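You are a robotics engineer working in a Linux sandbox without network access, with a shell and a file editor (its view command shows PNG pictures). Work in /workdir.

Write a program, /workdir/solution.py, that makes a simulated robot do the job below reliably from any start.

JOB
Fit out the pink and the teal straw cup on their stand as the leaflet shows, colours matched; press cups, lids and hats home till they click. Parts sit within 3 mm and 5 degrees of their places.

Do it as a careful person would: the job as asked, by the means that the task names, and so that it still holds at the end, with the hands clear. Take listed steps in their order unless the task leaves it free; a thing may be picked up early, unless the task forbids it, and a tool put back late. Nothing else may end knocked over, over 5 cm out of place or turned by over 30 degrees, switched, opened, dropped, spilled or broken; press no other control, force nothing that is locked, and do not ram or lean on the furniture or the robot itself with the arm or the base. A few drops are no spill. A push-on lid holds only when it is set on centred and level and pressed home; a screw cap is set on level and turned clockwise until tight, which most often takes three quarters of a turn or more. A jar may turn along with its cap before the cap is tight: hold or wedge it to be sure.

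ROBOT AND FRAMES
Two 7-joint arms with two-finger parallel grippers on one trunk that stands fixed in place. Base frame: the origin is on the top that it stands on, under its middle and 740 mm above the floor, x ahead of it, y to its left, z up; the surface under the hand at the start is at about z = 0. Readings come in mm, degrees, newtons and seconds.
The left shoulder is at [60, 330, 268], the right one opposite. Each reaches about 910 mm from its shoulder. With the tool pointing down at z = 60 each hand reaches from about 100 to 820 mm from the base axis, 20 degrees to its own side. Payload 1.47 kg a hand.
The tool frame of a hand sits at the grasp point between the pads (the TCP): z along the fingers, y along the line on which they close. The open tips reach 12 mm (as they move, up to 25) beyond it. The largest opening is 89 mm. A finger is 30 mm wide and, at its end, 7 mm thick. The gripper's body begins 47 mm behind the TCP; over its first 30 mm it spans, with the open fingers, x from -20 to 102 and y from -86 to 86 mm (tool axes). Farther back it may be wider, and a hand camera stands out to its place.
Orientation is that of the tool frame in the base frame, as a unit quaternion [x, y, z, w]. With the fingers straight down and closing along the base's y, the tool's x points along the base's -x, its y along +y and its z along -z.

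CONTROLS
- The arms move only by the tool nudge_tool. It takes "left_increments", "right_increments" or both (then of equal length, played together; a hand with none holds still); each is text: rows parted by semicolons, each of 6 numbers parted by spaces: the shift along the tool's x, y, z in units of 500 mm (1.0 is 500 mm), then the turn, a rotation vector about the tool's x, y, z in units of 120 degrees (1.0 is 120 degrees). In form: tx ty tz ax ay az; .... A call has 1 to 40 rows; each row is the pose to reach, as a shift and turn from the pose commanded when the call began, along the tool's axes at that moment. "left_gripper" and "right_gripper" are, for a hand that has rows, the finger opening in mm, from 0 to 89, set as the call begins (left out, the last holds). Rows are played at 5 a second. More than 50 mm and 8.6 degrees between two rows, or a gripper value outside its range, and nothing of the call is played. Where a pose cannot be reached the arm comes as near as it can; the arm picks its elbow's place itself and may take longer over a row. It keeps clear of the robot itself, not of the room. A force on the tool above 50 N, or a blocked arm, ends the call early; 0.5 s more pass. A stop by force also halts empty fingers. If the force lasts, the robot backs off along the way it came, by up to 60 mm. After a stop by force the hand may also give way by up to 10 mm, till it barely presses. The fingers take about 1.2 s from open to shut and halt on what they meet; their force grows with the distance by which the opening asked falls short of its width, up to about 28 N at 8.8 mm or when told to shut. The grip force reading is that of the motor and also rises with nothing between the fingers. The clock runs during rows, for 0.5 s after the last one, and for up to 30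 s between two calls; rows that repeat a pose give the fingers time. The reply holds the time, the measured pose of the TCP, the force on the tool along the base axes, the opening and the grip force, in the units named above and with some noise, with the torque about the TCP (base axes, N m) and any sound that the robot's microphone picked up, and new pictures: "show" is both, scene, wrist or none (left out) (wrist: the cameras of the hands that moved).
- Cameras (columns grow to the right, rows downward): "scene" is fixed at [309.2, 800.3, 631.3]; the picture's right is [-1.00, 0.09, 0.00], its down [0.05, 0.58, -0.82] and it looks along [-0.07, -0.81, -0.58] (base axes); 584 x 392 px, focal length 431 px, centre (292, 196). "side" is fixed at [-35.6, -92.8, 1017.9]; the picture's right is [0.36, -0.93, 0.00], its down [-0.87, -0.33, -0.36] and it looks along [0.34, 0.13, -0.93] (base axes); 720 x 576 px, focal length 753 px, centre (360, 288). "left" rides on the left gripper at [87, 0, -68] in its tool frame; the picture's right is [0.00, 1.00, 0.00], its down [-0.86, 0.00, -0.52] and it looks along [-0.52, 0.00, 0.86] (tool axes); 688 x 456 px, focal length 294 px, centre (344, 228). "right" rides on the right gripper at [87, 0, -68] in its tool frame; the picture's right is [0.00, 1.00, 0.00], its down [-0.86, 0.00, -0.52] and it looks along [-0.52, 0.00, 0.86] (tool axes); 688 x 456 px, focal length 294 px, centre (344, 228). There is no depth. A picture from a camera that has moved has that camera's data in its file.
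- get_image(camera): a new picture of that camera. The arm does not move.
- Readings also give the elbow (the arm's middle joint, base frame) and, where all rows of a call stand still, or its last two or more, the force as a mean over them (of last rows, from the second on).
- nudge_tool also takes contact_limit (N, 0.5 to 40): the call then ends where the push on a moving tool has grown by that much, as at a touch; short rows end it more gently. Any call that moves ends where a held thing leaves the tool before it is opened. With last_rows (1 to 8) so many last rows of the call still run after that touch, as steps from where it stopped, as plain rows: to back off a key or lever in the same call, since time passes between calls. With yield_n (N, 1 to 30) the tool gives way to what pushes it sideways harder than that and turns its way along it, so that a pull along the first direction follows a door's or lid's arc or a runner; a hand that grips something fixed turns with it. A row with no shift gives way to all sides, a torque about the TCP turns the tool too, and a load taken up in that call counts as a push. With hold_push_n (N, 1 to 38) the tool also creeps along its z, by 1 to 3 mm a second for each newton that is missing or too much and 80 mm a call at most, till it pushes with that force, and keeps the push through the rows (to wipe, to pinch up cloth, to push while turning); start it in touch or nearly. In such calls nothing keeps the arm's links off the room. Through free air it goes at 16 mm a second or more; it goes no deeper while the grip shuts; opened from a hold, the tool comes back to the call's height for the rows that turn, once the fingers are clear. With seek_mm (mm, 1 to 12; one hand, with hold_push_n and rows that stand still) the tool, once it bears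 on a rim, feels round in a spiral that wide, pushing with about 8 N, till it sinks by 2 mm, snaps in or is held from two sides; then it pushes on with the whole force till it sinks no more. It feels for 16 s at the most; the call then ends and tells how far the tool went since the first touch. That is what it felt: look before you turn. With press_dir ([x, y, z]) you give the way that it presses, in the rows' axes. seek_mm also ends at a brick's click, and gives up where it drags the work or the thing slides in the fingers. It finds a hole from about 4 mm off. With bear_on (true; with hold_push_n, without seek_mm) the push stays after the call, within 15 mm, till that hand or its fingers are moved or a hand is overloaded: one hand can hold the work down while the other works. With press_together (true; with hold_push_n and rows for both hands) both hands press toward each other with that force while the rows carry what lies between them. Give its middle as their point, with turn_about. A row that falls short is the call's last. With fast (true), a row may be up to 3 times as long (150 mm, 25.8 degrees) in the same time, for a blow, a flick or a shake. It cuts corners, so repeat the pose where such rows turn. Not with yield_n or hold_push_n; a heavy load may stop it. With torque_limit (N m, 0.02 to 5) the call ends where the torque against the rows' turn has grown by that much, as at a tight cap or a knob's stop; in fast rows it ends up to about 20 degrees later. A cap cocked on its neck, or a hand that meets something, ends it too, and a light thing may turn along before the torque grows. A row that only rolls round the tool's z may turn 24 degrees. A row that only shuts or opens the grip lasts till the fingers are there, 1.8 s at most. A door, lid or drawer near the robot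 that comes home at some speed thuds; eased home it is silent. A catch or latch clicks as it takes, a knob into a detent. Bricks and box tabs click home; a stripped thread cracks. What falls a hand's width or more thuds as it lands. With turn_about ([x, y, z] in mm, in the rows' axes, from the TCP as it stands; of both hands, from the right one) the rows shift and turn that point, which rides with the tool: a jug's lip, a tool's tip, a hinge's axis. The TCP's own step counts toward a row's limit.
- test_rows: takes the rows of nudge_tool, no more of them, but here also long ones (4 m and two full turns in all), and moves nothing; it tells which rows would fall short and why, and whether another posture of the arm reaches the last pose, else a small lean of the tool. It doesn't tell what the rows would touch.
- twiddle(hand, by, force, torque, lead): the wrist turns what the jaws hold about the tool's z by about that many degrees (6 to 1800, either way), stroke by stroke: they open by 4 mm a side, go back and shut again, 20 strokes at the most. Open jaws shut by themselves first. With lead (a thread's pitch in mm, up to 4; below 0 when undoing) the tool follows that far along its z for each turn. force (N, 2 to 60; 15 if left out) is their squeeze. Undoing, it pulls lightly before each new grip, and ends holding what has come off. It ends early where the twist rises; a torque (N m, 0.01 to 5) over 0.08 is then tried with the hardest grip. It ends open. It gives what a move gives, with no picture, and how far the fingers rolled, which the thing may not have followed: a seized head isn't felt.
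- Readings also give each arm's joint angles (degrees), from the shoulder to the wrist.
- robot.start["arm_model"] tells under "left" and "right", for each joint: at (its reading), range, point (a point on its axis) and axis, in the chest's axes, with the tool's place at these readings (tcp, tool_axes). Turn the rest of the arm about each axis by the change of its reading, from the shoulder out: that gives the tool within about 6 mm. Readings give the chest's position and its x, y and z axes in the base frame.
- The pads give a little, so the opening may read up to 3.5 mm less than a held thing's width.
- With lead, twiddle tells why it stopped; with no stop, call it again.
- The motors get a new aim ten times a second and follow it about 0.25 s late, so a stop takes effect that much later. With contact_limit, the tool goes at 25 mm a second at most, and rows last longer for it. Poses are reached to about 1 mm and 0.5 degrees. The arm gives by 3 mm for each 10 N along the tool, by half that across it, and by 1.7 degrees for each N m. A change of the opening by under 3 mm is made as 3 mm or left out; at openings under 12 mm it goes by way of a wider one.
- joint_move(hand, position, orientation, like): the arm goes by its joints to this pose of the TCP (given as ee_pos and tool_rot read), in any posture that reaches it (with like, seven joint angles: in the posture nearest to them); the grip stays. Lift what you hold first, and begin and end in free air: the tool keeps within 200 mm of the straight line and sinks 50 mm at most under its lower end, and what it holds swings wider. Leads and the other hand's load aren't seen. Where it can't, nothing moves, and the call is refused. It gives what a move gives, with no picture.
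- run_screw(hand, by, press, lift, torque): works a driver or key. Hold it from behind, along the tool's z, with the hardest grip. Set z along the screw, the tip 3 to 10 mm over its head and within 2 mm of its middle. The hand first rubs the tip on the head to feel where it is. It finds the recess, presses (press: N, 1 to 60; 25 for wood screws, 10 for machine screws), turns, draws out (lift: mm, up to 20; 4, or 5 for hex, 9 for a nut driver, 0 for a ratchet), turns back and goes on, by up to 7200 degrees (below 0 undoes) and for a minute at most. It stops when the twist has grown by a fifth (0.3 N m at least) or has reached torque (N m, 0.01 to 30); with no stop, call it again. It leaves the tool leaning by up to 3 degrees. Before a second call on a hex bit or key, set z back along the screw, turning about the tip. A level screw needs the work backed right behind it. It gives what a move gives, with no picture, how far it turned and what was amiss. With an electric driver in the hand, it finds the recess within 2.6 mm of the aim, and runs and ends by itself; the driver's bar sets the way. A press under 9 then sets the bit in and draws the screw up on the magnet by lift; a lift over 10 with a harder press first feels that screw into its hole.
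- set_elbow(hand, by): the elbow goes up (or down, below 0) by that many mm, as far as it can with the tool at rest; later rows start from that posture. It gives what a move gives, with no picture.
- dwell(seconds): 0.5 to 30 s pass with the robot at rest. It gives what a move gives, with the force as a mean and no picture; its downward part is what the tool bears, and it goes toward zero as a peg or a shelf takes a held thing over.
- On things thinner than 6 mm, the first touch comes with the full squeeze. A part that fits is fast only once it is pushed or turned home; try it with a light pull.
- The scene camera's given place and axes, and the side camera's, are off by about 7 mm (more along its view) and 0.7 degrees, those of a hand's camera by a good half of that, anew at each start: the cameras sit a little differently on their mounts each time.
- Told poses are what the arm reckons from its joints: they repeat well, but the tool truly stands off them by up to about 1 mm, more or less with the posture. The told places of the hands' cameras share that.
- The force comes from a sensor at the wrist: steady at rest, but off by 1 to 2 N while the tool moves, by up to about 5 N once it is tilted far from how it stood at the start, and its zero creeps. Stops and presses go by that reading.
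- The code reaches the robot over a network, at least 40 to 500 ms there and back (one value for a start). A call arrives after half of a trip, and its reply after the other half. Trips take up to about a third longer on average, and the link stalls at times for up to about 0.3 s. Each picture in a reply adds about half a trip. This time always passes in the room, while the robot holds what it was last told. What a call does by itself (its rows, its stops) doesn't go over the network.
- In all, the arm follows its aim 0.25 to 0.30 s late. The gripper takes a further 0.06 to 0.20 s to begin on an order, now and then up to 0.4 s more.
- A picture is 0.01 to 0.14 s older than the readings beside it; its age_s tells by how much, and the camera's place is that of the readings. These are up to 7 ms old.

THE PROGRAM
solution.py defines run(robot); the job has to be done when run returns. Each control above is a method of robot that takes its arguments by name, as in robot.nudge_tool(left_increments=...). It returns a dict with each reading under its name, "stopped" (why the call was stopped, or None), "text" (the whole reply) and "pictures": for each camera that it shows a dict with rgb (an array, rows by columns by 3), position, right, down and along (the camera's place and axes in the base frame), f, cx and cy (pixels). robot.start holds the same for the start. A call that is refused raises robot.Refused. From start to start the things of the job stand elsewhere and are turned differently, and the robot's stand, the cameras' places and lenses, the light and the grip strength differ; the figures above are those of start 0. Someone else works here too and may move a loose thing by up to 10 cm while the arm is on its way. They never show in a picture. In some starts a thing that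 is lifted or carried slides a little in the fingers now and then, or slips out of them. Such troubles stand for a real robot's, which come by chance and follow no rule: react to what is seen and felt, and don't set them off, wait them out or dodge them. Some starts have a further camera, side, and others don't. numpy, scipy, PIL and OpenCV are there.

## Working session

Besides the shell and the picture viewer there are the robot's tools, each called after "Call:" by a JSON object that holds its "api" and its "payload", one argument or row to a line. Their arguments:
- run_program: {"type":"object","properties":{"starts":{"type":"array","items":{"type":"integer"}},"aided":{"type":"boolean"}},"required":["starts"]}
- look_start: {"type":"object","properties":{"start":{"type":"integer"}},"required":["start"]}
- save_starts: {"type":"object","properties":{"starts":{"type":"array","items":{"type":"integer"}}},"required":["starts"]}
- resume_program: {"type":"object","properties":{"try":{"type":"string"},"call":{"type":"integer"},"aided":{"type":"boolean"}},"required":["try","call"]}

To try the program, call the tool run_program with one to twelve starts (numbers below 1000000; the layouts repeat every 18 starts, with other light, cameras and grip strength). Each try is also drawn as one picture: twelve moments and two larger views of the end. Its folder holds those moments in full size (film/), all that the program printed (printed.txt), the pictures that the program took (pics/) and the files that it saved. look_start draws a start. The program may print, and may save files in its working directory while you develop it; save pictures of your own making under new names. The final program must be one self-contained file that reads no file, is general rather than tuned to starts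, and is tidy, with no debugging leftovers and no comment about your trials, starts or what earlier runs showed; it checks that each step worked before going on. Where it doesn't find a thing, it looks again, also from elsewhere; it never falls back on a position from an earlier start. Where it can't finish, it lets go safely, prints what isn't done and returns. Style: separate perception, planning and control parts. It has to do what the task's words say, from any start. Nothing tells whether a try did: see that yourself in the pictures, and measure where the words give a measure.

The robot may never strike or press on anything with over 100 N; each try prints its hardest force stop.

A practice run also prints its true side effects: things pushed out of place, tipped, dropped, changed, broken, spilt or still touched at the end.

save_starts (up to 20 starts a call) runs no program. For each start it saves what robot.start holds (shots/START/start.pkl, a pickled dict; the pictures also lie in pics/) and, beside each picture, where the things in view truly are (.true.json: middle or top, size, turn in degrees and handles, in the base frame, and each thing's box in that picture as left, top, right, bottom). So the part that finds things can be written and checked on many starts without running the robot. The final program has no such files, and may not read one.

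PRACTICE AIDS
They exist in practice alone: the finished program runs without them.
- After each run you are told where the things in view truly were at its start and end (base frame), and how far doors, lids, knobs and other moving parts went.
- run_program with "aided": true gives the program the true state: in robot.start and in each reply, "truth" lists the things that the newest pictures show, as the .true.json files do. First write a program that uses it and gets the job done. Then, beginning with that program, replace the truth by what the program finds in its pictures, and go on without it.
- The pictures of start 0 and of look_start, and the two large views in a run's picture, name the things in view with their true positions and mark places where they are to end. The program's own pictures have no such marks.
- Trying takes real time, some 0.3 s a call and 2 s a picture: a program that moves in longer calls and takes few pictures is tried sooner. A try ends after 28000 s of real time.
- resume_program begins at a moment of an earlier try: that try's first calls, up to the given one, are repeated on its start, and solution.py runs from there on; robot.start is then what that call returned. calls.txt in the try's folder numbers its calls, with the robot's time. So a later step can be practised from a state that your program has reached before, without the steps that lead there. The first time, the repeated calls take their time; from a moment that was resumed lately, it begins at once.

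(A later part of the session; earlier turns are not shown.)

```bash
cd /workdir && cat src/55_grasps.py src/60_control.py
```

```text
PITCHES = (0, *(sign * pitch for pitch in (8, 15, 22, *range(30, 151, 15)) for sign in (1, -1)))
STAND_OFF = 45.0      # From where the hand last looks at a part to where it shuts on it.
HOVER = 18.0          # From the mouth of a fit to where a part is lined up with it.
SLACKS = (3, 7, 12)   # How far over its place a part that does not click may be let go.
PUT_DOWN_TILTS = {'handles': (58, 95), 'straw': (90,), 'charm': (0,), 'hat': (0, 106)}
NEAREST_SPOT = 130.0  # The least x at which a part may be left.
RELEASE = 9.0         # How far the fingers open to let go.


@dataclass
class Grasp:
    """How to take a part. hold is the tool's pose in the part's frame."""
    cost: float
    pinch: Pinch
    hold: np.ndarray
    opening: float
    posture: np.ndarray = None
    way: Way = None


@lru_cache(maxsize=500)
def pad_layouts(kind, pinch, pitch):
    """Tool poses, pitched from the part's axis, that lay the pads on a pinch; their costs."""
    tip, span = tip_depth(pinch.width), pinch.top - pinch.bottom
    centres = np.linspace(pinch.bottom, pinch.top, 2 * int(np.ceil(span / 13)) + 1)[1::2]
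    offsets = (0, -4, 4, -8, 8, -11, 11) if pitch and pinch.spread < 8 else (0,)
    tools = np.array([shift(z=centre) @ turn(Y, 180 + pitch) @ shift(-aside, 0, depth - tip)
                      for centre in centres for aside in offsets
                      for depth in (1, 2, 3, 4, 5.5, 7.5, 10, 14, 19)])
    lines = np.linspace(Z * pinch.bottom, Z * pinch.top, 41) + X * pinch.spread * np.array([[[-1]], [[1]]])
    x, _, z = np.moveaxis(apply(inverse(tools)[:, None], lines), -1, 0)
    within = np.minimum(PAD_HALF_WIDTH - np.abs(x), np.minimum(tip - z, z - tip + PAD_LENGTH)).min(1)
    length = (within > 0).mean(1) * span
    costs = 4 * np.maximum(1 - length / min(span, 24), 0) + 4 * np.exp(-within.max(1) / 2.5)
    if kind.name == 'cup' and pitch:
        middle = (lines[0, :, 2] * (within > 0)).sum(1) / np.maximum((within > 0).sum(1), 1)
        costs += np.abs(middle - kind.shape.middle[2]) / 20
    usable = length > 0.4 * min(span, 24)
    return tools[usable], costs[usable] + pinch.cost


def makeshift_pinches(part):
    """Level pinches on a part as it lies, wherever its two outermost points face each other."""
    points, pinches = apply(part.pose, part.shape.edges.point), []
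    for facing in turn(Z, np.arange(0, 180, 15)):
        seen = apply(inverse(facing), points)
        ends = np.array([seen[side > side.max() - 0.3].mean(0) for side in (-seen[:, 1], seen[:, 1])])
        aside, width, _ = np.abs(ends[1] - ends[0])
        frame = inverse(part.pose) @ facing @ shift(*ends.mean(0)[:2], ends[:, 2].min())
        if width < FULL_OPENING - 12 and aside < min(width / 2, 15):
            pinches.append(Pinch(width, -1, 1, (0, 180), frame, 4 * aside / width, aside / 2, True))
    return pinches


def hooks(tool, opening, part):
    """Whether fingers that rise straight up from this pose would catch on a part."""
    spheres = finger_spheres(opening)
    centres = apply(np.linspace(tool, moved(tool, Z * 60), 16), spheres[:, :3])
    gaps = np.array([(part.distance(each) - spheres[:, 3]).min() for each in centres])
    return gaps.min() < min(gaps[0], 0) - 2


def tightness(gaps, least):
    """The cost of coming so near to something."""
    return np.where(gaps > least, 2.5 * np.exp(-np.maximum(gaps - least, 0) / 1.5), np.inf)


def awkwardness(tools):
    """A leaning tool is worse than an upright one, above all with one finger the lower."""
    return (degrees_between(tools[:, :3, 2], -Z) / 70) ** 2 + 6 * tools[:, 2, 1] ** 2


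class GraspPlanner:
    """Finds how one arm can take a part by one pinch and bring it to one of its goals without
    letting go. The part has to come down onto the goal from entry above it."""

    def __init__(self, planner, part, pinch, goals, entry):
        self.part, self.pinch, self.goals, self.entry = part, pinch, goals, entry
        self.kind = KINDS[part.name]
        self.openings = np.minimum(pinch.width + np.array([18, 12, 7]), FULL_OPENING)
        self.planner = Planner(planner.world, planner.arm, planner.other, self.openings[0])
        self.all_round = not (self.kind.period or pinch.makeshift)
        self.slacks = [slack for slack in SLACKS
                       if not entry or (slack <= entry / 3 and not self.kind.purchase)]

    def offers(self, pitch, shunned):
        """For each azimuth at this pitch the best grasp, the cheapest first."""
        layouts, layout_costs = pad_layouts(self.kind, self.pinch, pitch)
        frames = self.pinch.frame @ turn(Z, self.pinch.azimuths)
        offers, place_costs = [], None
        for frame in frames[(self.part.pose @ frames @ layouts[0])[:, 2, 2] < 0.1]:
            holds = frame @ layouts
            costs, openings = self.pick_costs(holds)
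            if not np.isfinite(costs).any():
                continue
            if place_costs is None or not self.all_round:
                place_costs = self.place_costs(self.squared(holds))[0].min(0)
            costs += layout_costs + place_costs + abs(pitch) / 45
            costs += sum(4 * (np.linalg.norm(holds[0, :3, :3] - other.hold[:3, :3]) < 0.6)
                         for other in shunned)
            best = costs.argmin()
            if np.isfinite(costs[best]):
                offers.append(Grasp(costs[best], self.pinch, holds[best], openings[best]))
        if offers:
            tools = self.part.pose @ np.array([offer.hold for offer in offers])
            postures, efforts = self.planner.postures(tools)
            for offer, posture, effort in zip(offers, postures, efforts + awkwardness(tools)):
                offer.posture, offer.cost = posture, offer.cost + effort
        return sorted(offers, key=lambda offer: offer.cost)

    def squared(self, holds):
        """Holds on a round part, turned about its axis till they close along its y."""
        if not self.all_round:
            return holds
        return turn(Z, np.degrees(np.arctan2(holds[..., 0, 1], holds[..., 1, 1]))) @ holds

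    def own_gaps(self, holds, spheres):
        """The least distance from spheres on the tool to the part itself."""
        centres = apply(holds, spheres[:, :3])
        distances = self.part.shape.distance(centres.reshape(-1, 3)).reshape(centres.shape[:-1])
        return (distances - spheres[:, 3]).min(-1)

    def pick_costs(self, holds):
        """For each hold the cost of reaching it where the part lies, and the opening to use."""
        planner, tools, skip = self.planner, self.part.pose @ holds, (self.part,)
        palm = np.vstack([PALM_SPHERES, (0, 0, -52, 5)])
        costs = np.where(self.own_gaps(holds, palm) > 8, 0.0, np.inf)
        costs += tightness(planner.hand_gaps(tools, laden_spheres(self.pinch.width), skip), 0.6)
        eyes = (tools @ shift(z=-STAND_OFF) @ CAMERA_MOUNT)[:, :3, 3]
        sights = np.linspace(self.part.middle, eyes, 12)[1:]
        costs += 2 * (planner.world.gaps(sights, skip=skip).min(0) < 1)
        usable = np.flatnonzero(np.isfinite(costs))
        options = np.full((3, len(holds)), np.inf)
        for option, opening, narrowness in zip(options, self.openings, (0, 0.4, 1.5)):
            if len(usable):
                spheres = np.vstack([carried(shift(z=-back), laden_spheres(opening))
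                                     for back in (0, STAND_OFF)])
                gaps = np.minimum(planner.hand_gaps(tools[usable], spheres, skip),
                                  self.own_gaps(holds[usable], spheres))
                option[usable] = (narrowness + tightness(gaps, 1.5)
                                  + 8 * planner.crowding(tools[usable], opening))
        return costs + options.min(0), self.openings[options.argmin(0)]

    def place_costs(self, holds, least=1.0):
        """The cost of letting go at each goal with each hold, and a posture for each goal."""
        tools, width = self.goals[:, None] @ holds, self.pinch.width
        spheres = np.vstack([laden_spheres(width), laden_spheres(width + RELEASE)])
        own_gaps = self.own_gaps(holds, laden_spheres(width + RELEASE))
        costs = np.inf
        for slack in (0, *self.slacks):
            gaps = self.planner.hand_gaps(moved(tools, Z * slack), spheres, (self.part,))
            costs = np.minimum(costs, 6 * slack / max(self.entry, 10)
                               + tightness(np.minimum(gaps, own_gaps), least))
            if (gaps > least + 2).all():
                break
        postures = np.zeros((len(self.goals), 7))
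        usable = np.flatnonzero(np.isfinite(costs).any(1))
        if len(usable):
            samples = tools[usable, costs[usable].argmin(1)]
            postures[usable], efforts = self.planner.postures(samples)
            costs[usable] += (efforts + awkwardness(samples))[:, None]
        return costs, postures

    def laden(self, hold):
        return laden_spheres(self.pinch.width, replace(self.part, grip=inverse(hold)))

    def deliveries(self, hold, least=1.0):
        """Yields ways down to over a goal with the part in this hold, the best first."""
        hold = self.squared(hold)
        costs, postures = self.place_costs(hold[None], least)
        for goal in np.argsort(costs[:, 0])[:min(6, np.isfinite(costs).sum())]:
            last = self.goals[goal] @ hold
            way = self.planner.way_down(
                postures[goal], [moved(last, Z * (self.entry + HOVER)), last], self.laden(hold))
            if way is not None:
                yield way

    def find_way(self, grasp):
        """Whether the arm can come to the part, lift it, and come down with it at a goal."""
        planner, tool, laden = self.planner, self.part.pose @ grasp.hold, self.laden(grasp.hold)
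        grasp.way = planner.way_down(grasp.posture, [tool @ shift(z=-STAND_OFF), tool],
                                     laden_spheres(grasp.opening))
        if grasp.way is None:
            return False
        lift = line_between(tool, planner.above(tool, laden), 12.0)
        gaps = planner.hand_gaps(np.array([tool, *lift]), laden, (self.part,))
        return (gaps.min() > min(gaps[0], 0) - 2
                and planner.glide(grasp.way.last_posture, lift[-1]) is not None
                and any(self.deliveries(grasp.hold)))


def best_grasp(planners, shunned):
    """The best grasp whose ways are free, if possible unlike the shunned ones; or None."""
    best, bound = None, np.inf
    groups = [(planner.pinch.cost + abs(pitch) / 45 + 3, planner, pitch)
              for planner, pitch in product(planners, PITCHES)]
    for least_cost, planner, pitch in sorted(groups, key=lambda group: group[0]):
        if least_cost > bound:
            break
        for grasp in planner.offers(pitch, shunned)[:5]:
            if grasp.cost < bound and planner.find_way(grasp):
                best, bound = grasp, grasp.cost
    return best


def roomier(planner, part):
    """The level shifts that would slide a part to where it has more room, each with its gain."""
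    world, points = planner.world, apply(part.pose, part.shape.surface(6.0)) + Z * 1.5
    across = level_y(part.pose)[:3, 1]
    ways = unit(turn(Z, np.arange(0, 360, 15))[:, :3, :3] @ (across * [1, 1, 0]))
    shifts = np.vstack([ways * length for length in (35, 65, 95)])
    passed = np.linspace(0, shifts, 10, axis=1)[:, :, None] + points
    gaps, ends = world.gaps(passed, skip=(part,)).min(2), passed[:, (0, -1)]
    room = sum(world.gaps(ends + Z * rise, skip=(part,)).mean(2) for rise in (25, 90))
    room += np.minimum(np.linalg.norm(planner.from_foot(ends), axis=-1).mean(2), 170)
    gains = room[:, 1] - room[:, 0]
    usable = ((gaps.min(1) > np.minimum(gaps[:, 0], 0) - 0.5) & (gains > 4)
              & (part.middle[0] + shifts[:, 0] > NEAREST_SPOT))
    return shifts[usable], gains[usable]


def shoves(planner, part):
    """Yields ways down to beside a part, and on along the stroke by which the shut fingers
    push it to where it has more room."""
    spheres, points = laden_spheres(0), apply(part.pose, part.shape.edges.point)
    leans = np.vstack(turn(Z, np.arange(0, 360, 30))[:, None] @ turn(Y, (180, 160, 200, 140, 220, 125)))
    lows = apply(leans, spheres[:, :3]) - Z * spheres[:, 3:]
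    toes = [low[low[:, 2] < low[:, 2].min() + 1].mean(0) for low in lows]
    poised = moved(leans, np.r_[part.middle[:2], points[:, 2].min() + 3] - toes)
    offers = []
    for motion, gain in zip(*roomier(planner, part)):
        behind = unit(motion) * (((points - part.middle) @ unit(motion)).min() - 22)
        starts, stroke = moved(poised, behind), motion + unit(motion) * 12
        gaps = np.min([planner.hand_gaps(starts, spheres)]
                      + [planner.hand_gaps(moved(starts, step), spheres, (part,))
                         for step in np.linspace(0, stroke, 8)], axis=0)
        crowding = np.max([planner.crowding(moved(starts, step))
                           for step in (Z * 45, 0 * Z, stroke / 4, stroke / 2)], axis=0)
        costs = (tightness(gaps, 1.0) + awkwardness(starts) + RISKY * crowding
                 + 3 * (1 - np.abs(starts[:, :3, 1] @ unit(motion))) - gain / 8)
        offers += [(cost, start, moved(start, stroke))
                   for cost, start in zip(costs, starts) if np.isfinite(cost)]
    for _, start, end in sorted(offers, key=lambda offer: offer[0])[:60]:
        (posture,), (cost,) = planner.postures(end[None])
        way = planner.way_down(posture, [start, end], spheres) if cost < RISKY else None
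        if way is not None:
            yield way


def turns_of(kind, pose):
    """The poses in which a part looks as it does in this one."""
    return pose @ turn(Z, np.arange(0, 360, kind.period or 15))


def place_of(kind, colour, stack):
    """Where a part belongs, going by where its mate is now."""
    stand, mate = stack['stand'].pose, stack[kind.mate].pose
    if kind.mate == 'stand':
        return stand @ shift(SEAT_OFFSETS[colour], 0, STAND_TOP + kind.seat)
    place = mate @ shift(z=kind.seat - KINDS[kind.mate].seat)
    if kind.name == 'charm':
        top = mate @ shift(z=STRAW.high[2])
        place = shift(*(top[:2, 3] + place[:2, 3]) / 2, place[2, 3])
    return place @ turn(Z, heading(stand) - heading(place))


def mouth_of(kind, colour, stack):
    """The point just over where a part enters its fit."""
    return apply(place_of(kind, colour, stack), [Z * (kind.entry + 5)])[0]


def upright_place(kind, stack):
    """Where a part belongs on the axis of a cup."""
    return shift(*stack['cup'].pose[:2, 3], STAND_TOP + kind.seat)


def pressing_tool(kind, place, poised=False):
    """The tool pose with the finger tips on a part's purchase, or poised clear above the part."""
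    height = kind.shape.high[2] + 27 if poised else kind.purchase.height
    return place @ shift(z=height + tip_depth(kind.purchase.opening)) @ turn(Y, 180)


def nearest_turn(kind, place, pose):
    """Of the poses that are as good as place, the one that is turned least from pose."""
    yaw = heading(inverse(place) @ pose)
    return place @ turn(Z, yaw - (wrapped(yaw, kind.period) if kind.period else 0))


def free_spot(world, part, side):
    """The middle of a flat and empty patch of the table or a board, on an arm's side."""
    cell = 5.0
    x, y = np.meshgrid(np.arange(NEAREST_SPOT, 520, cell), np.arange(-520, 520, cell), indexing='ij')
    heights = np.array([4, 11, 16, 22, 40, 55, 90])
    points = np.stack(np.broadcast_arrays(x[..., None], y[..., None], heights), -1)
    filled = world.gaps(points, skip=(part,)) < 2.5
    clear = ~filled[..., 1:].any(-1)
    room = cell * sum(ndimage.distance_transform_edt(np.pad(clear & level, 1))[1:-1, 1:-1]
                      for level in (filled[..., 0], ~filled[..., 0]))
    merit = (np.minimum(room, part.shape.reach + 45)
             - 0.08 * np.hypot(x - 340, y - (250 if side == 'left' else -220)))
    best = np.unravel_index(merit.argmax(), merit.shape)
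    return x[best], y[best], BOARD_TOP * filled[best][0]


def as_it_lies(world, part, side):
    """The poses on a free spot in which a part leans as it does now."""
    underside = apply(part.pose, part.shape.edges.point)[:, 2].min()
    return (shift(*free_spot(world, part, side)) @ turn(Z, np.arange(0, 360, 30))
            @ moved(part.pose, -np.r_[part.middle[:2], underside]))


def resting_places(world, part, side):
    """Yields sets of poses in which a part can be put down for a while, the handiest first."""
    kind = KINDS[part.name]
    for board in world.named('board'):
        if part.name == 'handles' and board.colour == part.colour:
            post = board.pose @ shift(*board.shape.solids[1].centre[:2], 12)
            yield post @ turn(Z, np.arange(0, 360, 15))
    spot = shift(*free_spot(world, part, side))
    for tilt in PUT_DOWN_TILTS.get(part.name, (0, 90)):
        pose = rest_poses(kind, tilt, 0.0)[0]
        if not tilt:
            yield turns_of(kind, spot @ pose)
            continue
        pose = pose if kind.period else level_y(pose)
        yield np.vstack([spot @ turn(Z, np.arange(0, 360, 30)) @ pose @ roll
                         for roll in turn(Z, (0, 180))])


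# =====================================================================================
# Control
# =====================================================================================

OUT_OF_REACH = 'out of reach'


class Mishap(Exception):
    """Something did not go as planned; the step is to be looked at and tried again."""


class Microphone:
    """clicked tells whether a click has been heard since it was last set back."""
    clicked = False

    def listen(self, reply):
        self.clicked |= any(line.startswith('heard') and ('snap' in line or 'click' in line)
                            for line in reply['text'].splitlines())
        return reply


class Arm:
    """One arm with its hand and its camera. aim is the commanded pose, pose the measured."""

    def __init__(self, robot, side, microphone):
        self.robot, self.side, self.microphone = robot, side, microphone
        self.chain = Chain(robot.start['arm_model'][side], robot.start['chest position'], side)
        self.lens, self.load = Lens(), None
        self.stroke = (0.0,)    # The shifts along z for which room is to be kept.
        self.read(robot.start)
        self.aim, self.opening = self.pose, self.width

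    def read(self, reply):
        def value(name):
            return np.array(reply[f'{self.side}_{name}'], float)

        self.pose = pose_of(Rotation.from_quat(value('tool_rot')).as_matrix(), value('ee_pos'))
        self.posture = np.radians(value('joint angles'))
        self.force, self.width = value('contact_force'), float(value('gripper_width'))
        if 'commanded pose is now the measured one' in reply['text']:
            self.aim = self.pose
        if self.load is not None:
            self.load.pose = self.pose @ self.load.grip
        return self.microphone.listen(reply)

    def link_spheres(self):
        centres = self.chain.sphere_centres(self.chain.links(self.posture))[0]
        return np.c_[centres, self.chain.spheres[:, 3]]

    def spheres(self):
        return np.vstack([self.link_spheres(), carried(self.pose, hand_spheres(self.width))])

    def room(self):
        """Spheres that the other arm has to keep clear of."""
        hand = coarse_hand(self.opening)
        if self.load is not None:
            hand = np.vstack([hand, (*apply(self.load.grip, [self.load.shape.middle])[0], 40)])
        links = self.link_spheres()
        moving = np.vstack([links[self.chain.owners >= 5], carried(self.pose, hand)])
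        return np.vstack([links] + [carried(shift(z=rise), moving) for rise in self.stroke])

    def rows(self, poses):
        """Tool poses, written as a nudge takes them."""
        steps = inverse(self.aim) @ np.array(poses)
        rows = np.c_[steps[:, :3, 3] / 500,
                     Rotation.from_matrix(steps[:, :3, :3]).as_rotvec(degrees=True) / 120]
        return {f'{self.side}_increments': ';'.join(
            ' '.join(f'{number:.6f}' for number in row) for row in rows)}

    def play(self, poses, opening=None, **options):
        """One nudge through the given tool poses; why it ended early, or None."""
        if opening is not None:
            options[f'{self.side}_gripper'] = self.opening = float(opening)
        reply = self.robot.nudge_tool(**self.rows(poses), **options)
        path, self.aim = [self.aim, *poses], poses[-1]
        self.read(reply)
        if 'as far along as the tool got' in reply['text']:
            self.aim = nearest_on(path, self.pose)
        if OUT_OF_REACH in reply['text']:
            self.aim = self.pose
            return reply['stopped'] or OUT_OF_REACH
        return reply['stopped']

    def move(self, goal, step, **options):
        """A straight move; why it ended early, or None. Empty fingers that come away from
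        something which they touched go on."""
        for _ in range(12):
            poses = line_between(self.aim, goal, step)
            stopped = self.play(poses[:40], **options)
            if stopped and 'left the tool' in stopped:
                if self.load is not None:
                    raise Mishap(f'the {self.load.name} slipped out of the fingers')
            elif stopped or len(poses) <= 40:
                return stopped
        raise Mishap(f'the {self.side} arm does not get on')

    def glide(self, goal, step=30.0):
        """A straight move through free air."""
        stopped = self.move(goal, step)
        if stopped:
            raise Mishap(f'the {self.side} arm was stopped: {stopped}')

    def feel(self, goal, limit, step=5.0):
        """A slow straight move that ends at a touch; whether it did."""
        return bool(self.move(goal, step, contact_limit=limit))

    def swing(self, posture, halvings=2):
        """A joint move to a posture; whether it got there. One that is refused, as happens near
        the robot's own body, is made in halves, and a short piece by rows along the same path."""
        tool = self.chain.tool(posture)[0]
        try:
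            reply = self.robot.joint_move(
                hand=self.side, position=tool[:3, 3].tolist(),
                orientation=Rotation.from_matrix(tool[:3, :3]).as_quat().tolist(),
                like=np.degrees(posture).tolist())
        except self.robot.Refused:
            if not halvings:
                return self.trace(posture)
            return (self.swing((self.posture + posture) / 2, halvings - 1)
                    and self.swing(posture, halvings - 1))
        self.aim = tool
        if self.read(reply)['stopped']:
            raise Mishap(f'the {self.side} arm was stopped: {reply["stopped"]}')
        return True

    def trace(self, posture):
        """Leads the tool along the path of a joint move; whether the arm could follow it."""
        stops = [self.aim, *self.chain.tool(np.linspace(self.posture, posture, 5)[1:])]
        poses = np.vstack([line_between(*ends, 20.0) for ends in zip(stops, stops[1:])])
        if len(poses) > 40 or not self.can_follow(poses):
            return False
        return not self.play(poses) and np.abs(self.posture - posture).max() < np.radians(30)

    def can_follow(self, poses):
        """Whether the robot reckons that it can lead the tool straight through these poses."""
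        return 'short' not in self.robot.test_rows(**self.rows(poses))['text']

    def set_fingers(self, opening):
        self.play([self.aim] * 2, opening)

    def wait(self, seconds=0.5):
        return self.read(self.robot.dwell(seconds=seconds))

    def view(self, picture, other):
        screens = np.vstack([carried(self.pose, finger_spheres(self.width)), other.spheres()])
        return View(picture, self.lens, self.pose, screens)

    def look(self, other):
        """Lets the arms come to rest and takes a picture with this hand's camera."""
        other.read(self.wait())
        reply = self.microphone.listen(self.robot.get_image(camera=self.side))
        return self.view(reply['pictures'][self.side], other)
```

```bash
cd /workdir && cat src/70_work.py
```

```text
SURVEY_HEIGHT = 380.0
TOUCH = 4.0           # The force that counts as a touch.
GRIPPED_PUSH = 10.0   # What the pads can push with before a part slides through them.
GIVE = 0.7            # About how far arm and fingers give for each newton, at the most.


class Worker:
    """Moves one arm safely about the world, to look, to take parts and to fit them."""

    def __init__(self, world, arm, other):
        self.world, self.arm, self.other = world, arm, other
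        self.planner = Planner(world, arm, other)
        self.parked, self.pinch = False, None

    def look(self):
        view = self.arm.look(self.other)
        note_view(self, view)  #DEV
        return view

    def high_pose(self):
        return self.planner.above(self.arm.aim, laden_spheres(self.arm.opening, self.arm.load))

    def rise(self):
        """Straight up to the travelling height. Where the robot will not pass so near to
        itself, the hand first moves out from the foot of its arm."""
        arm = self.arm
        for _ in range(4):
            if self.high_pose()[2, 3] < arm.aim[2, 3] + 2:
                return
            stopped = arm.move(self.high_pose(), 30.0)
            if stopped == OUT_OF_REACH:
                arm.feel(moved(arm.aim, 15 * unit(self.planner.from_foot(arm.aim[:3, 3]))), TOUCH)
            elif stopped:
                break
        raise Mishap(f'the {arm.side} arm cannot rise')

    def travel(self, ways):
        """To the upper end of the first of the ways to which there is a route; that way."""
        self.parked = False
        self.rise()
        for way in islice(ways, 5):
            route = self.planner.route(way.posture)
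            if route and all(self.arm.swing(posture) for posture in route):
                return way
            note('no way:', 'refused' if route else 'no route')  #DEV
        raise NoWay(f'the {self.arm.side} arm finds no clear route')

    def descend(self, way):
        if self.arm.aim[2, 3] > way.tool[2, 3] + 2:
            self.arm.glide(way.tool)

    def go(self, ways):
        self.descend(self.travel(ways))

    def look_down(self, x, y):
        self.go(self.planner.overhead((x, y, SURVEY_HEIGHT), (0.6 * x + 132, y, 0)))
        return self.look()

    def park(self):
        if not self.parked:
            y = 450 if self.arm.side == 'left' else -330
            self.go(self.planner.overhead((330, y, SURVEY_HEIGHT + 20), (330, y, 0)))
            self.parked = True

    def open_up(self, opening=FULL_OPENING):
        """Sets the opening of an empty hand, up in free air."""
        if self.arm.load is None and abs(self.arm.opening - opening) > 1:
            self.rise()
            self.arm.set_fingers(opening)

    def seize(self, part, grasp):
        """From the stand-off: round the part, shut on it and lift it."""
        arm, tool = self.arm, part.pose @ grasp.hold
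        stand_off = tool @ shift(z=-STAND_OFF)
        arm.glide(tool @ shift(z=5 - STAND_OFF))
        if arm.feel(tool, TOUCH + 1):
            short = np.linalg.norm(arm.pose[:3, 3] - tool[:3, 3])
            if short > 2.5:
                arm.glide(stand_off, 10)
                raise Mishap(f'the fingers met something {short:.0f} mm short of the {part.name}')
            arm.glide(arm.aim @ shift(z=-1))
        arm.wait()
        grip, self.pinch = inverse(arm.pose) @ part.pose, grasp.pinch
        arm.set_fingers(max(grasp.pinch.width - 10, 0))
        if not self.still_holds():
            width = arm.width
            arm.set_fingers(grasp.opening)
            arm.glide(stand_off, 10)
            raise Mishap(f'the fingers shut to {width:.0f} mm on the {part.name}')
        arm.load, part.grip = part, grip
        if arm.feel(moved(arm.aim, Z * 60), 14):
            self.let_go()
            raise Mishap(f'the {part.name} does not come free')

    def shove(self, part):
        """Pushes a part out of a nook with the shut fingers."""
        arm = self.arm
        self.open_up(0)
        way = self.travel(shoves(self.planner, part))
        end = arm.chain.tool(way.last_posture)[0]
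        note('shove', part, (end - way.tool)[:3, 3], degrees_between(end[:3, 2], -Z))  #DEV
        self.descend(replace(way, tool=moved(way.tool, Z * 25)))
        if not arm.feel(way.tool, TOUCH):
            arm.feel(end, TOUCH)
            arm.glide(moved(arm.aim, 6 * unit((way.tool - end)[:3, 3])))
        self.rise()

    def holds(self):
        return -5.5 < self.arm.width - self.pinch.width < 2.5

    def still_holds(self):
        self.arm.wait()
        return self.holds()

    def check_load(self):
        if not self.holds():
            raise Mishap(f'the {self.arm.load.name} slipped out of the fingers')

    def deliveries(self, goals, entry, pinch=None):
        """Ways to bring the load, held as it is, over one of the goals."""
        planner = GraspPlanner(self.planner, self.arm.load, pinch or self.pinch, goals, entry)
        return planner.deliveries(inverse(self.arm.load.grip), least=-1.0)

    def ways_to_rest(self):
        """Ways to bring the load over a place to put it down; at worst, leaning as it does."""
        where = self.world, self.arm.load, self.arm.side
        for goals in () if self.pinch.makeshift else resting_places(*where):
            yield from self.deliveries(goals, 0)
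        yield from self.deliveries(as_it_lies(*where), 0, replace(self.pinch, makeshift=True))

    def height_over(self, goal):
        return (inverse(goal) @ self.arm.load.pose)[2, 3]

    def tool_for(self, goal, height):
        """The tool pose that has the load at this height over the goal."""
        return goal @ shift(z=height) @ inverse(self.arm.load.grip)

    def lower(self, goal, entry):
        """Lowers the load onto the goal till it touches; the height that is left."""
        self.arm.glide(self.tool_for(goal, entry + 5), 8)
        self.arm.wait()
        self.arm.feel(self.tool_for(goal, -6), TOUCH, 4)
        note('felt', round(self.height_over(goal), 1))  #DEV
        return self.height_over(goal)

    def ease(self):
        """Takes the push off the tool without moving it."""
        self.arm.wait()
        self.arm.glide(moved(self.arm.aim, Z * (self.arm.pose - self.arm.aim)[2, 3]))

    def push(self, goal):
        """Pushes the load on as hard as the pads allow; the height that is left."""
        self.arm.feel(self.tool_for(goal, -GIVE * GRIPPED_PUSH), GRIPPED_PUSH, 2)
        self.ease()
        note('pushed', round(self.height_over(goal), 1), self.arm.microphone.clicked)  #DEV
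        return self.height_over(goal)

    def insert(self, kind, goal, feel_round):
        """Brings the lined-up load into its fit; whether it went in. Where it stops on the rim
        or misses, it is tried a little to each side if so asked, and else drawn back."""
        offsets = [(0, 0)]
        if feel_round:
            offsets += [radius * np.array([np.cos(angle), np.sin(angle)])
                        for radius in (1.1, 2.2, 3.3) for angle in np.arange(6) * np.pi / 3 + radius]
        for offset in offsets:
            aside = goal @ shift(*offset)
            height = self.lower(aside, kind.entry)
            if height < kind.entry - 3 and (height > 3 or kind.purchase):
                height = self.push(aside)
            missed = kind.purchase and height < -5
            if self.arm.microphone.clicked or height < min(kind.entry / 2, 15) and not missed:
                return True
            self.arm.glide(self.tool_for(aside, kind.entry + 5), 8)
        self.arm.glide(self.tool_for(goal, kind.entry + HOVER), 8)
        return False

    def let_go(self):
        """Opens the fingers a little and draws them up; first back, if they would hook the part."""
        arm, part = self.arm, self.arm.load
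        arm.set_fingers(self.pinch.width + RELEASE)
        part.grip, arm.load = None, None
        if hooks(arm.pose, arm.opening, part):
            note('hooks', part)  #DEV
            arm.glide(arm.aim @ shift(z=-STAND_OFF), 12)
        arm.glide(moved(arm.aim, Z * 50), 12)

    def forget_load(self):
        """After a slip, the fingers let go of whatever they may have shut on instead."""
        if self.planner.hand_gaps(self.arm.aim, laden_spheres(self.pinch.width)) < 25:
            self.let_go()
        self.arm.load = None

    def poise(self, kind, place, turns):
        """Brings the fingers over a fitted part, turned by one of these angles."""
        tools = pressing_tool(kind, place @ turn(Z, turns), poised=True)
        self.open_up(kind.purchase.opening + 14 * kind.purchase.grips)
        self.go(self.planner.viewpoints(tools, np.zeros(len(tools))))

    def press(self, kind, place, force):
        """From over a fitted part, gets a purchase on it and presses it down."""
        arm, opening = self.arm, self.arm.opening
        place = place @ turn(Z, heading(arm.aim) + 180 - heading(place))
        clear = pressing_tool(kind, place, poised=True)
        arm.glide(clear, 8)
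        if self.get_purchase(kind.purchase, pressing_tool(kind, place)) and force:
            arm.feel(arm.aim @ shift(z=GIVE * force), force, 2)
            note('pressed', (arm.pose - pressing_tool(kind, place))[2, 3].round(1), arm.force, arm.width, arm.microphone.clicked)  #DEV
            self.ease()
        arm.set_fingers(opening)
        arm.glide(clear, 12)

    def get_purchase(self, purchase, seat):
        """Brings the fingers round a part, or their tips onto it; whether they bear on it.
        Tips come down slowly, since a knock may latch a part before it is home."""
        arm = self.arm
        if not purchase.grips:
            return arm.feel(seat @ shift(z=7), TOUCH, 2) and (arm.pose - seat)[2, 3] < 5
        if arm.feel(seat, TOUCH) and (arm.pose - seat)[2, 3] > 5:
            return False
        arm.set_fingers(purchase.opening - 10)
        return abs(arm.width - purchase.opening) < 4
```

```bash
cd /workdir && cat src/80_job.py
```

```text
# =====================================================================================
# The job
# =====================================================================================

COLOURS = (PINK, TEAL)
WANTED = [('board', None)] * 2 + [(kind.name, None if kind.name == 'charm' else colour)
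                                  for kind in PARTS for colour in COLOURS]
TOURS = (   # Which hand looks down from over which point.
    [('left', 380, 330), ('right', 290, -20), ('right', 400, -140), ('right', 280, -220),
     ('right', 380, -300), ('left', 280, 430), ('left', 290, 220), ('left', 400, 100)],
    [('right', 420, 30), ('right', 230, -110), ('right', 340, -200), ('right', 250, -340),
     ('right', 430, -350), ('left', 230, 90), ('left', 420, 220), ('left', 240, 330),
     ('left', 400, 470)])
WALL_MARGIN = 25.0
ATTEMPTS = 12
MOST_TURN = 115   # Degrees by which a part can be tipped over in one hold.
PRESS_FORCES = (26, 33, 38)
MOST_LEAN = 1.6   # Of a hat from the axis of its cup.


class Unfinished(Exception):
    """The job cannot be carried on."""


class Job:
    def __init__(self, robot):
        self.robot, self.world, self.microphone = robot, World(), Microphone()
        left, right = (Arm(robot, side, self.microphone) for side in ('left', 'right'))
        self.left, self.right = Worker(self.world, left, right), Worker(self.world, right, left)
        self.workers = {'left': self.left, 'right': self.right}
        self.stand, self.stacks = None, {}
        self.tours = cycle(TOURS)

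    def helper_of(self, worker):
        return self.right if worker is self.left else self.left

    def workers_near(self, point):
        """The workers that may reach for a point, the nearer first."""
        workers = [self.left, self.right] if point[1] > 20 else [self.right, self.left]
        return workers if abs(point[1]) < 260 else workers[:1]

    def holder(self):
        return next((each for each in self.workers.values() if each.arm.load is not None), None)

    def loose(self):
        """The parts that are neither fitted nor held."""
        fitted = [thing for stack in self.stacks.values() for thing in stack.values()]
        return [thing for kind in PARTS for thing in self.world.named(kind.name)
                if thing not in fitted and thing.grip is None]

    # Finding things

    def tour(self, near=None):
        """Pictures from above: of the whole table, or of the part of it near a point."""
        stops = next(self.tours)
        if near is not None:
            nearest = sorted(stops, key=lambda stop: np.hypot(*(near[:2] - stop[1:])))[:5]
            stops = [stop for stop in stops if stop in nearest]
        views, holder = [], self.holder()
        for side, x, y in stops:
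            worker = self.helper_of(holder) if holder else self.workers[side]
            try:
                worker.open_up()
                if self.stand is not None or abs(worker.other.pose[1, 3] - y) < 260:
                    self.helper_of(worker).park()
                views.append(worker.look_down(x, y))
            except NoWay:
                continue
        return views

    def survey(self):
        """Finds the room, the lenses, the stand and the parts."""
        world, links = self.world, self.right.arm.link_spheres()
        world.right_wall = min(world.right_wall, (links[:, 1] - links[:, 3]).min() - 5)
        views = [worker.arm.view(self.robot.start['pictures'][side], worker.other)
                 for side, worker in self.workers.items()]
        fingers = [calibrate_on_fingers(view) for view in views]
        for _ in TOURS:
            views += self.tour()
            leaflet = find_leaflet(views)
            world.things = [leaflet] if leaflet else []
            central = sorted(views, key=lambda view: abs(view.camera[1, 3]))
            self.stand = find_stand(central[:3], world.things)
            if self.stand is not None:
                break
        else:
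            raise Unfinished('the stand was not found')
        calibrate([self.stand], views, fingers)
        world.things.append(self.stand)
        self.stacks = {colour: {'stand': self.stand} for colour in COLOURS}
        found = self.search(views)
        calibrate([self.stand] + found, views, fingers)
        for thing in found + self.search(views):
            steady(thing)
        for _ in TOURS:
            if self.missing():
                self.review()
        wall = find_right_wall(views)
        note('wall', wall, world.right_wall)  #DEV
        if wall is not None:
            world.right_wall = min(world.right_wall, wall + WALL_MARGIN)
        world.safe_height = 125.0

    def missing(self):
        wanted = list(WANTED)
        for thing in self.world.things:
            for want in ((thing.name, thing.colour), (thing.name, None)):
                if want in wanted:
                    wanted.remove(want)
                    break
        return wanted

    def search(self, views):
        """Looks in the views for all that the world lacks; what it finds."""
        wanted = self.missing()
        found = find_parts(wanted, views, self.world.things)
        found = [seat_board(thing, found + self.loose()) if thing.name == 'board' else thing
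                 for thing in found]
        self.world.things += found
        for thing in found:
            if thing.name == 'straw':
                seat_straw(thing, self.world.named('board'))
        note('search', wanted if len(wanted) < 5 else len(wanted), *(found if len(found) < 5 else [len(found)]))  #DEV
        return found

    def review(self, near=None):
        """Looks the table over and finds again what is no longer where it was; the views."""
        views, things = self.tour(near), self.world.things
        if still_there(self.stand, views, things) is False:
            self.follow_stand(views)
        for part in self.loose():
            if still_there(part, views, things) is False:
                things.remove(part)
        for thing in self.search(views):
            steady(thing)
        return views

    def follow_stand(self, views):
        carried_along = {thing for stack in self.stacks.values() for thing in stack.values()}
        found = find_stand(views, [each for each in self.world.things if each not in carried_along])
        if found is not None:
            still_there(found, views, [])
            motion = found.pose @ inverse(self.stand.pose)
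            for thing in carried_along:
                thing.pose = motion @ thing.pose

    def lacks(self, kind, colour):
        return bool({(kind.name, colour), (kind.name, None)} & set(self.missing()))

    def inspect(self, kind, colour):
        """Views of a part's place from two sides."""
        stack, views = self.stacks[colour], []
        mouth = mouth_of(kind, colour, stack)
        for worker in sorted(self.workers.values(), key=lambda each: each.parked):
            other_eye = views[0].camera[:3, 3] if views else mouth + Z
            self.helper_of(worker).park()
            try:
                worker.open_up()
                worker.go(worker.planner.sidelong(mouth, other_eye, tuple(stack.values())))
                views.append(worker.look())
            except NoWay:
                continue
        return views

    def look_in_place(self, kind, colour):
        """Looks whether a lost part has fallen into its place. If it sits right, it stays."""
        stack, things, clicked = self.stacks[colour], self.world.things, self.microphone.clicked
        views = self.inspect(kind, colour)
        if not views:
            return
        follow_stack(stack, views, things)
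        place = place_of(kind, colour, stack)
        part = Thing(kind.name, kind.shape, place, colour)
        found = find_fallen_in(part, views, things)
        note('in place?', part, _true(part), found, clicked)  #DEV
        if found.support > (CLICKED_SUPPORT if clicked else GOOD_SUPPORT):
            things.append(part)
            if clicked or sits_right(part, nearest_turn(kind, place, part.pose)):
                stack[kind.name] = part
                square_up(stack)

    def recover(self, kind, colour):
        """Finds a part that is lost."""
        self.look_in_place(kind, colour)
        for _ in range(2 * len(TOURS)):
            if self.lacks(kind, colour):
                views = self.review()
                strays = find_strays(self.missing(), views, self.world.things)
                note('strays', *strays)  #DEV
                self.world.things += strays
        if self.lacks(kind, colour):
            raise Unfinished(f'the {kind.name} was not found')

    def part_for(self, kind, colour):
        """The loose part for a step; of two alike, the one on that colour's side."""
        parts = [part for part in self.loose()
                 if part.name == kind.name and (part.colour == colour or kind.name == 'charm')]
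        return min(parts, key=lambda part: part.pose[1, 3] * (1 if colour == PINK else -1))

    # Taking a part

    def plan_take(self, part, kind, colour, shunned):
        """Which arm takes the part and how, and whether it can bring it straight to its place.
        If not, the part is first put down anew: in a better pose, or at least on a freer spot."""
        if not kind.period:
            part.pose = level_y(part.pose)
        workers = self.workers_near(part.middle)
        places = turns_of(kind, place_of(kind, colour, self.stacks[colour]))
        options = [(worker, places, kind.entry, kind.pinches) for worker in workers]
        options += [(worker, goals, 0, kind.pinches) for worker in workers
                    for goals in resting_places(self.world, part, worker.arm.side)]
        options += [(worker, as_it_lies(self.world, part, worker.arm.side), 0,
                     makeshift_pinches(part)) for worker in workers]
        plans = []
        for worker, goals, entry, pinches in options:
            if degrees_between(goals[:, :3, 2], part.pose[:3, 2]).min() > MOST_TURN:
                continue
            self.helper_of(worker).park()
            grasp = best_grasp([GraspPlanner(worker.planner, part, pinch, goals, entry)
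                                for pinch in pinches], shunned)
            if grasp is not None:
                plans.append((worker, grasp, goals is places))
                if grasp.cost < RISKY - 4 * len(shunned):
                    break
        return min(plans, key=lambda plan: plan[1].cost, default=None)

    def make_room(self, part):
        """Looks again at a part that cannot be taken, and pushes it clear if it is low."""
        self.review(part.middle)
        if part not in self.world.things or part.middle[2] > 50:
            return
        for worker in self.workers_near(part.middle):
            self.helper_of(worker).park()
            try:
                worker.shove(part)
            except NoWay:
                continue
            self.world.things.remove(part)
            self.review(part.middle)
            return

    def take(self, kind, colour, shunned):
        """Takes the part for a step; whether it is held so that it can be fitted."""
        part = self.part_for(kind, colour)
        plan = self.plan_take(part, kind, colour, shunned)
        if plan is None:
            self.make_room(part)
            raise NoWay(f'no way to take the {kind.name}')
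        worker, grasp, direct = plan
        note_grasp(part, grasp, direct)  #DEV
        planned = part.pose
        shunned.append(grasp)
        worker.open_up(grasp.opening)
        worker.travel([grasp.way])
        views = [worker.look()]
        self.check_round(part, views)
        if not worker.arm.can_follow([grasp.way.tool, planned @ grasp.hold]):
            self.make_room(part)
            raise NoWay(f'the {part.name} is out of reach')
        worker.descend(grasp.way)
        views.append(worker.look())
        verdicts = {still_there(part, each, self.world.things) for each in (views[1:], views)}
        if False in verdicts or True not in verdicts:
            self.review(part.middle)
            raise Mishap(f'the {part.name} is not seen where it was')
        steady(part)
        change = twist_between(planned @ grasp.hold, part.pose @ grasp.hold)
        if np.linalg.norm(change[:3]) > 5 or np.linalg.norm(change[3:]) > np.radians(8):
            shunned.pop()
            raise Mishap(f'the {part.name} has moved')
        self.microphone.clicked = False
        worker.seize(part, grasp)
        shunned.clear()
        return direct

    def check_round(self, part, views):
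        """Makes sure that the things near a part are still where the plan has them."""
        for thing in [self.stand] + self.loose():
            if (np.linalg.norm(thing.middle - part.middle) < 220
                    and still_there(thing, views, self.world.things, 0.17) is False):
                self.review(thing.middle)
                raise Mishap(f'the {thing.name} is not where it was')

    def put_down(self, worker):
        """Puts the held part down where it can be taken again."""
        part = worker.arm.load
        self.helper_of(worker).park()
        worker.rise()
        views = [worker.look()]
        follow_slide(part, worker.arm.pose, worker.arm.width, worker.pinch, views, self.world.things)
        way = worker.travel(worker.ways_to_rest())
        worker.descend(way)
        worker.check_load()
        rest = moved(way.tool @ part.grip, -Z * HOVER)
        worker.arm.feel(moved(way.tool, -Z * (HOVER + 6)), TOUCH, 3)
        worker.let_go()
        part.pose = rest

    # Fitting it

    def deliver(self, worker, kind, colour):
        """Brings the held part to its place, fits it and lets go."""
        arm, part, stack = worker.arm, worker.arm.load, self.stacks[colour]
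        self.helper_of(worker).park()
        goals = turns_of(kind, place_of(kind, colour, stack))
        way = worker.travel(worker.deliveries(goals, kind.entry))
        worker.check_load()
        view, glimpsed = worker.look(), replace(part)
        follow_slide(glimpsed, arm.pose, arm.width, worker.pinch, [view],
                     [each for each in self.world.things if each is not part])
        if still_there(replace(self.stand), [view], [each for each in self.world.things
                                                     if each is not self.stand], 0.17) is False:
            self.review(self.stand.middle)
            raise Mishap('the stand is not where it was')
        slid = (way.tool @ part.grip - way.tool @ glimpsed.grip)[2, 3]
        worker.descend(replace(way, tool=moved(way.tool, Z * max(slid, 0))))
        watchers = self.post_watch(worker, kind, colour)
        for last_try in (False, True):
            goal = self.line_up(watchers, kind, colour)
            if worker.insert(kind, goal, last_try):
                break
        else:
            raise Mishap(f'the {kind.name} does not go in')
        worker.let_go()
        part.pose = goal
        self.check_fitted(part, colour, [each.look() for each in watchers])
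        stack[kind.name] = part
        square_up(stack)

    def post_watch(self, worker, kind, colour):
        """Sends the free hand to look at a fit from the side; the workers that see it then."""
        stack, helper, arm = self.stacks[colour], self.helper_of(worker), worker.arm
        depth = 0 if arm.load is None else kind.entry + HOVER
        arm.stroke = np.linspace(-depth, max((worker.high_pose() - arm.aim)[2, 3], 50 - depth), 5)
        try:
            helper.open_up()
            helper.go(helper.planner.sidelong(
                mouth_of(kind, colour, stack), (arm.pose @ CAMERA_MOUNT)[:3, 3], tuple(stack.values())))
            return [worker, helper]
        except NoWay:
            return [worker]
        finally:
            arm.stroke = (0,)

    def line_up(self, watchers, kind, colour):
        """Sees the held part and its mate together and brings it over its goal; that goal."""
        worker, stack = watchers[0], self.stacks[colour]
        arm, part = worker.arm, worker.arm.load
        for _ in range(3):
            views = [each.look() for each in watchers]
            worker.check_load()
            if not see_together(part, arm.pose, arm.width, worker.pinch, stack, views,
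                                self.world.things):
                raise Mishap(f'the {kind.name} and its place are not as expected')
            goal = nearest_turn(kind, place_of(kind, colour, stack), part.pose)
            error = twist_between(part.pose, goal @ shift(z=kind.entry + HOVER))
            if np.linalg.norm(error[3:]) > np.radians(12):
                raise Mishap(f'the {kind.name} is held askew')
            if np.linalg.norm(error[:2]) < 4 and np.linalg.norm(error[3:]) < np.radians(3):
                break
            arm.glide(worker.tool_for(goal, kind.entry + HOVER), 8)
        return goal

    def check_fitted(self, part, colour, views):
        """Raises a Mishap unless the views show the part at its place. One that has clicked
        only has to be seen there."""
        kind, stack, clicked = KINDS[part.name], self.stacks[colour], self.microphone.clicked
        follow_stack(stack, views, self.world.things)
        part.pose = place = nearest_turn(kind, place_of(kind, colour, stack), part.pose)
        found = find_fitted(part, views, self.world.things)
        note('result', part, _true(part), 'off', _tw(place, part.pose), found)  #DEV
        if found.refutes(CLICKED_SUPPORT if clicked else LEAST_SUPPORT):
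            raise Mishap(f'the {kind.name} is not seen at its place')
        if not clicked and not sits_right(part, place):
            raise Mishap(f'the {kind.name} does not sit right')

    def press_home(self, kind, colour, force, turns=range(0, 360, 15)):
        """Presses a fitted part from above, with the nearest hand that can; that worker."""
        stack = self.stacks[colour]
        place = upright_place(kind, stack)
        for worker in sorted(self.workers.values(), key=lambda each: each.parked):
            self.helper_of(worker).park()
            try:
                worker.poise(kind, place, np.array(turns))
            except NoWay:
                continue
            follow_stack(stack, [worker.look()], self.world.things)
            worker.press(kind, upright_place(kind, stack), force)
            return worker
        raise NoWay(f'no way to press the {kind.name}')

    def make_click(self, kind, colour):
        """Presses a part harder and harder till it clicks. If it never does, it is not fitted."""
        for force in PRESS_FORCES:
            if not self.microphone.clicked:
                self.press_home(kind, colour, force)
        if not self.microphone.clicked:
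            del self.stacks[colour][kind.name]
            raise Mishap(f'the {kind.name} does not click')

    def straighten(self, colour):
        """Stands a leaning straw up. A pinch on its hat, from the side that it leans to,
        brings both onto the cup's axis."""
        stack, hat = self.stacks[colour], KINDS['hat']
        for _ in range(3):
            x, y, _ = stack['hat'].middle - stack['lid'].middle
            note('lean', round(x, 1), round(y, 1), _true(stack['hat']), _true(stack['lid']))  #DEV
            if np.hypot(x, y) < MOST_LEAN:
                return
            turns = np.degrees(np.arctan2(y, x)) + np.array([90, 270, 78, 102, 258, 282])
            worker = self.press_home(hat, colour, 0, turns)
            views = [each.look() for each in self.post_watch(worker, hat, colour)]
            follow_stack(stack, views, self.world.things)
            stack['hat'].pose = upright_place(hat, stack)
            find_fitted(stack['hat'], views, self.world.things)

    # The steps

    def step(self, kind, colour):
        """Fits one part, looking and trying again after a mishap."""
        stack, shunned, failed_deliveries = self.stacks[colour], [], 0
        self.microphone.clicked, reason = False, f'the {kind.name} could not be taken well'
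        for _ in range(ATTEMPTS):
            try:
                self.notice_slip()
                if self.lacks(kind, colour):
                    self.recover(kind, colour)
                if kind.name not in stack:
                    if self.holder() is None:
                        failed_deliveries = 0 if self.take(kind, colour, shunned) else 2
                    if failed_deliveries >= 2:
                        self.put_down(self.holder())
                        continue
                    failed_deliveries += 1
                    self.deliver(self.holder(), kind, colour)
                if kind.purchase:
                    self.make_click(kind, colour)
                if kind.name == 'hat':
                    self.straighten(colour)
                return
            except (Mishap, NoWay) as trouble:
                note('TROUBLE', repr(trouble))  #DEV
                reason = trouble
        raise Unfinished(reason)

    def notice_slip(self):
        """A part that has left the fingers is lost."""
        worker = self.holder()
        if worker is not None and not worker.still_holds():
            self.world.things.remove(worker.arm.load)
            worker.forget_load()

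    def clear_away(self):
        """Puts down what is held and takes the hands away from the work."""
        for worker in sorted(self.workers.values(), key=lambda each: each.arm.load is None):
            try:
                if worker.arm.load is not None and worker.still_holds():
                    self.put_down(worker)
                worker.park()
            except (Mishap, NoWay) as trouble:
                print(f'While clearing away: {trouble}.')

    def work(self):
        steps = list(product(PARTS, COLOURS))
        try:
            self.survey()
            while steps:
                self.step(*steps[0])
                steps.pop(0)
        except (Unfinished, Mishap, NoWay) as trouble:
            left = ', '.join(f'{COLOUR_NAMES[colour]} {kind.name}' for kind, colour in steps)
            print(f'Stopped: {trouble}. Not done: {left}.')
        self.clear_away()


def run(robot):
    robot = Recorder(robot)  #DEV
    if guarded(Job(robot).work): return  #DEV
    Job(robot).work()
```

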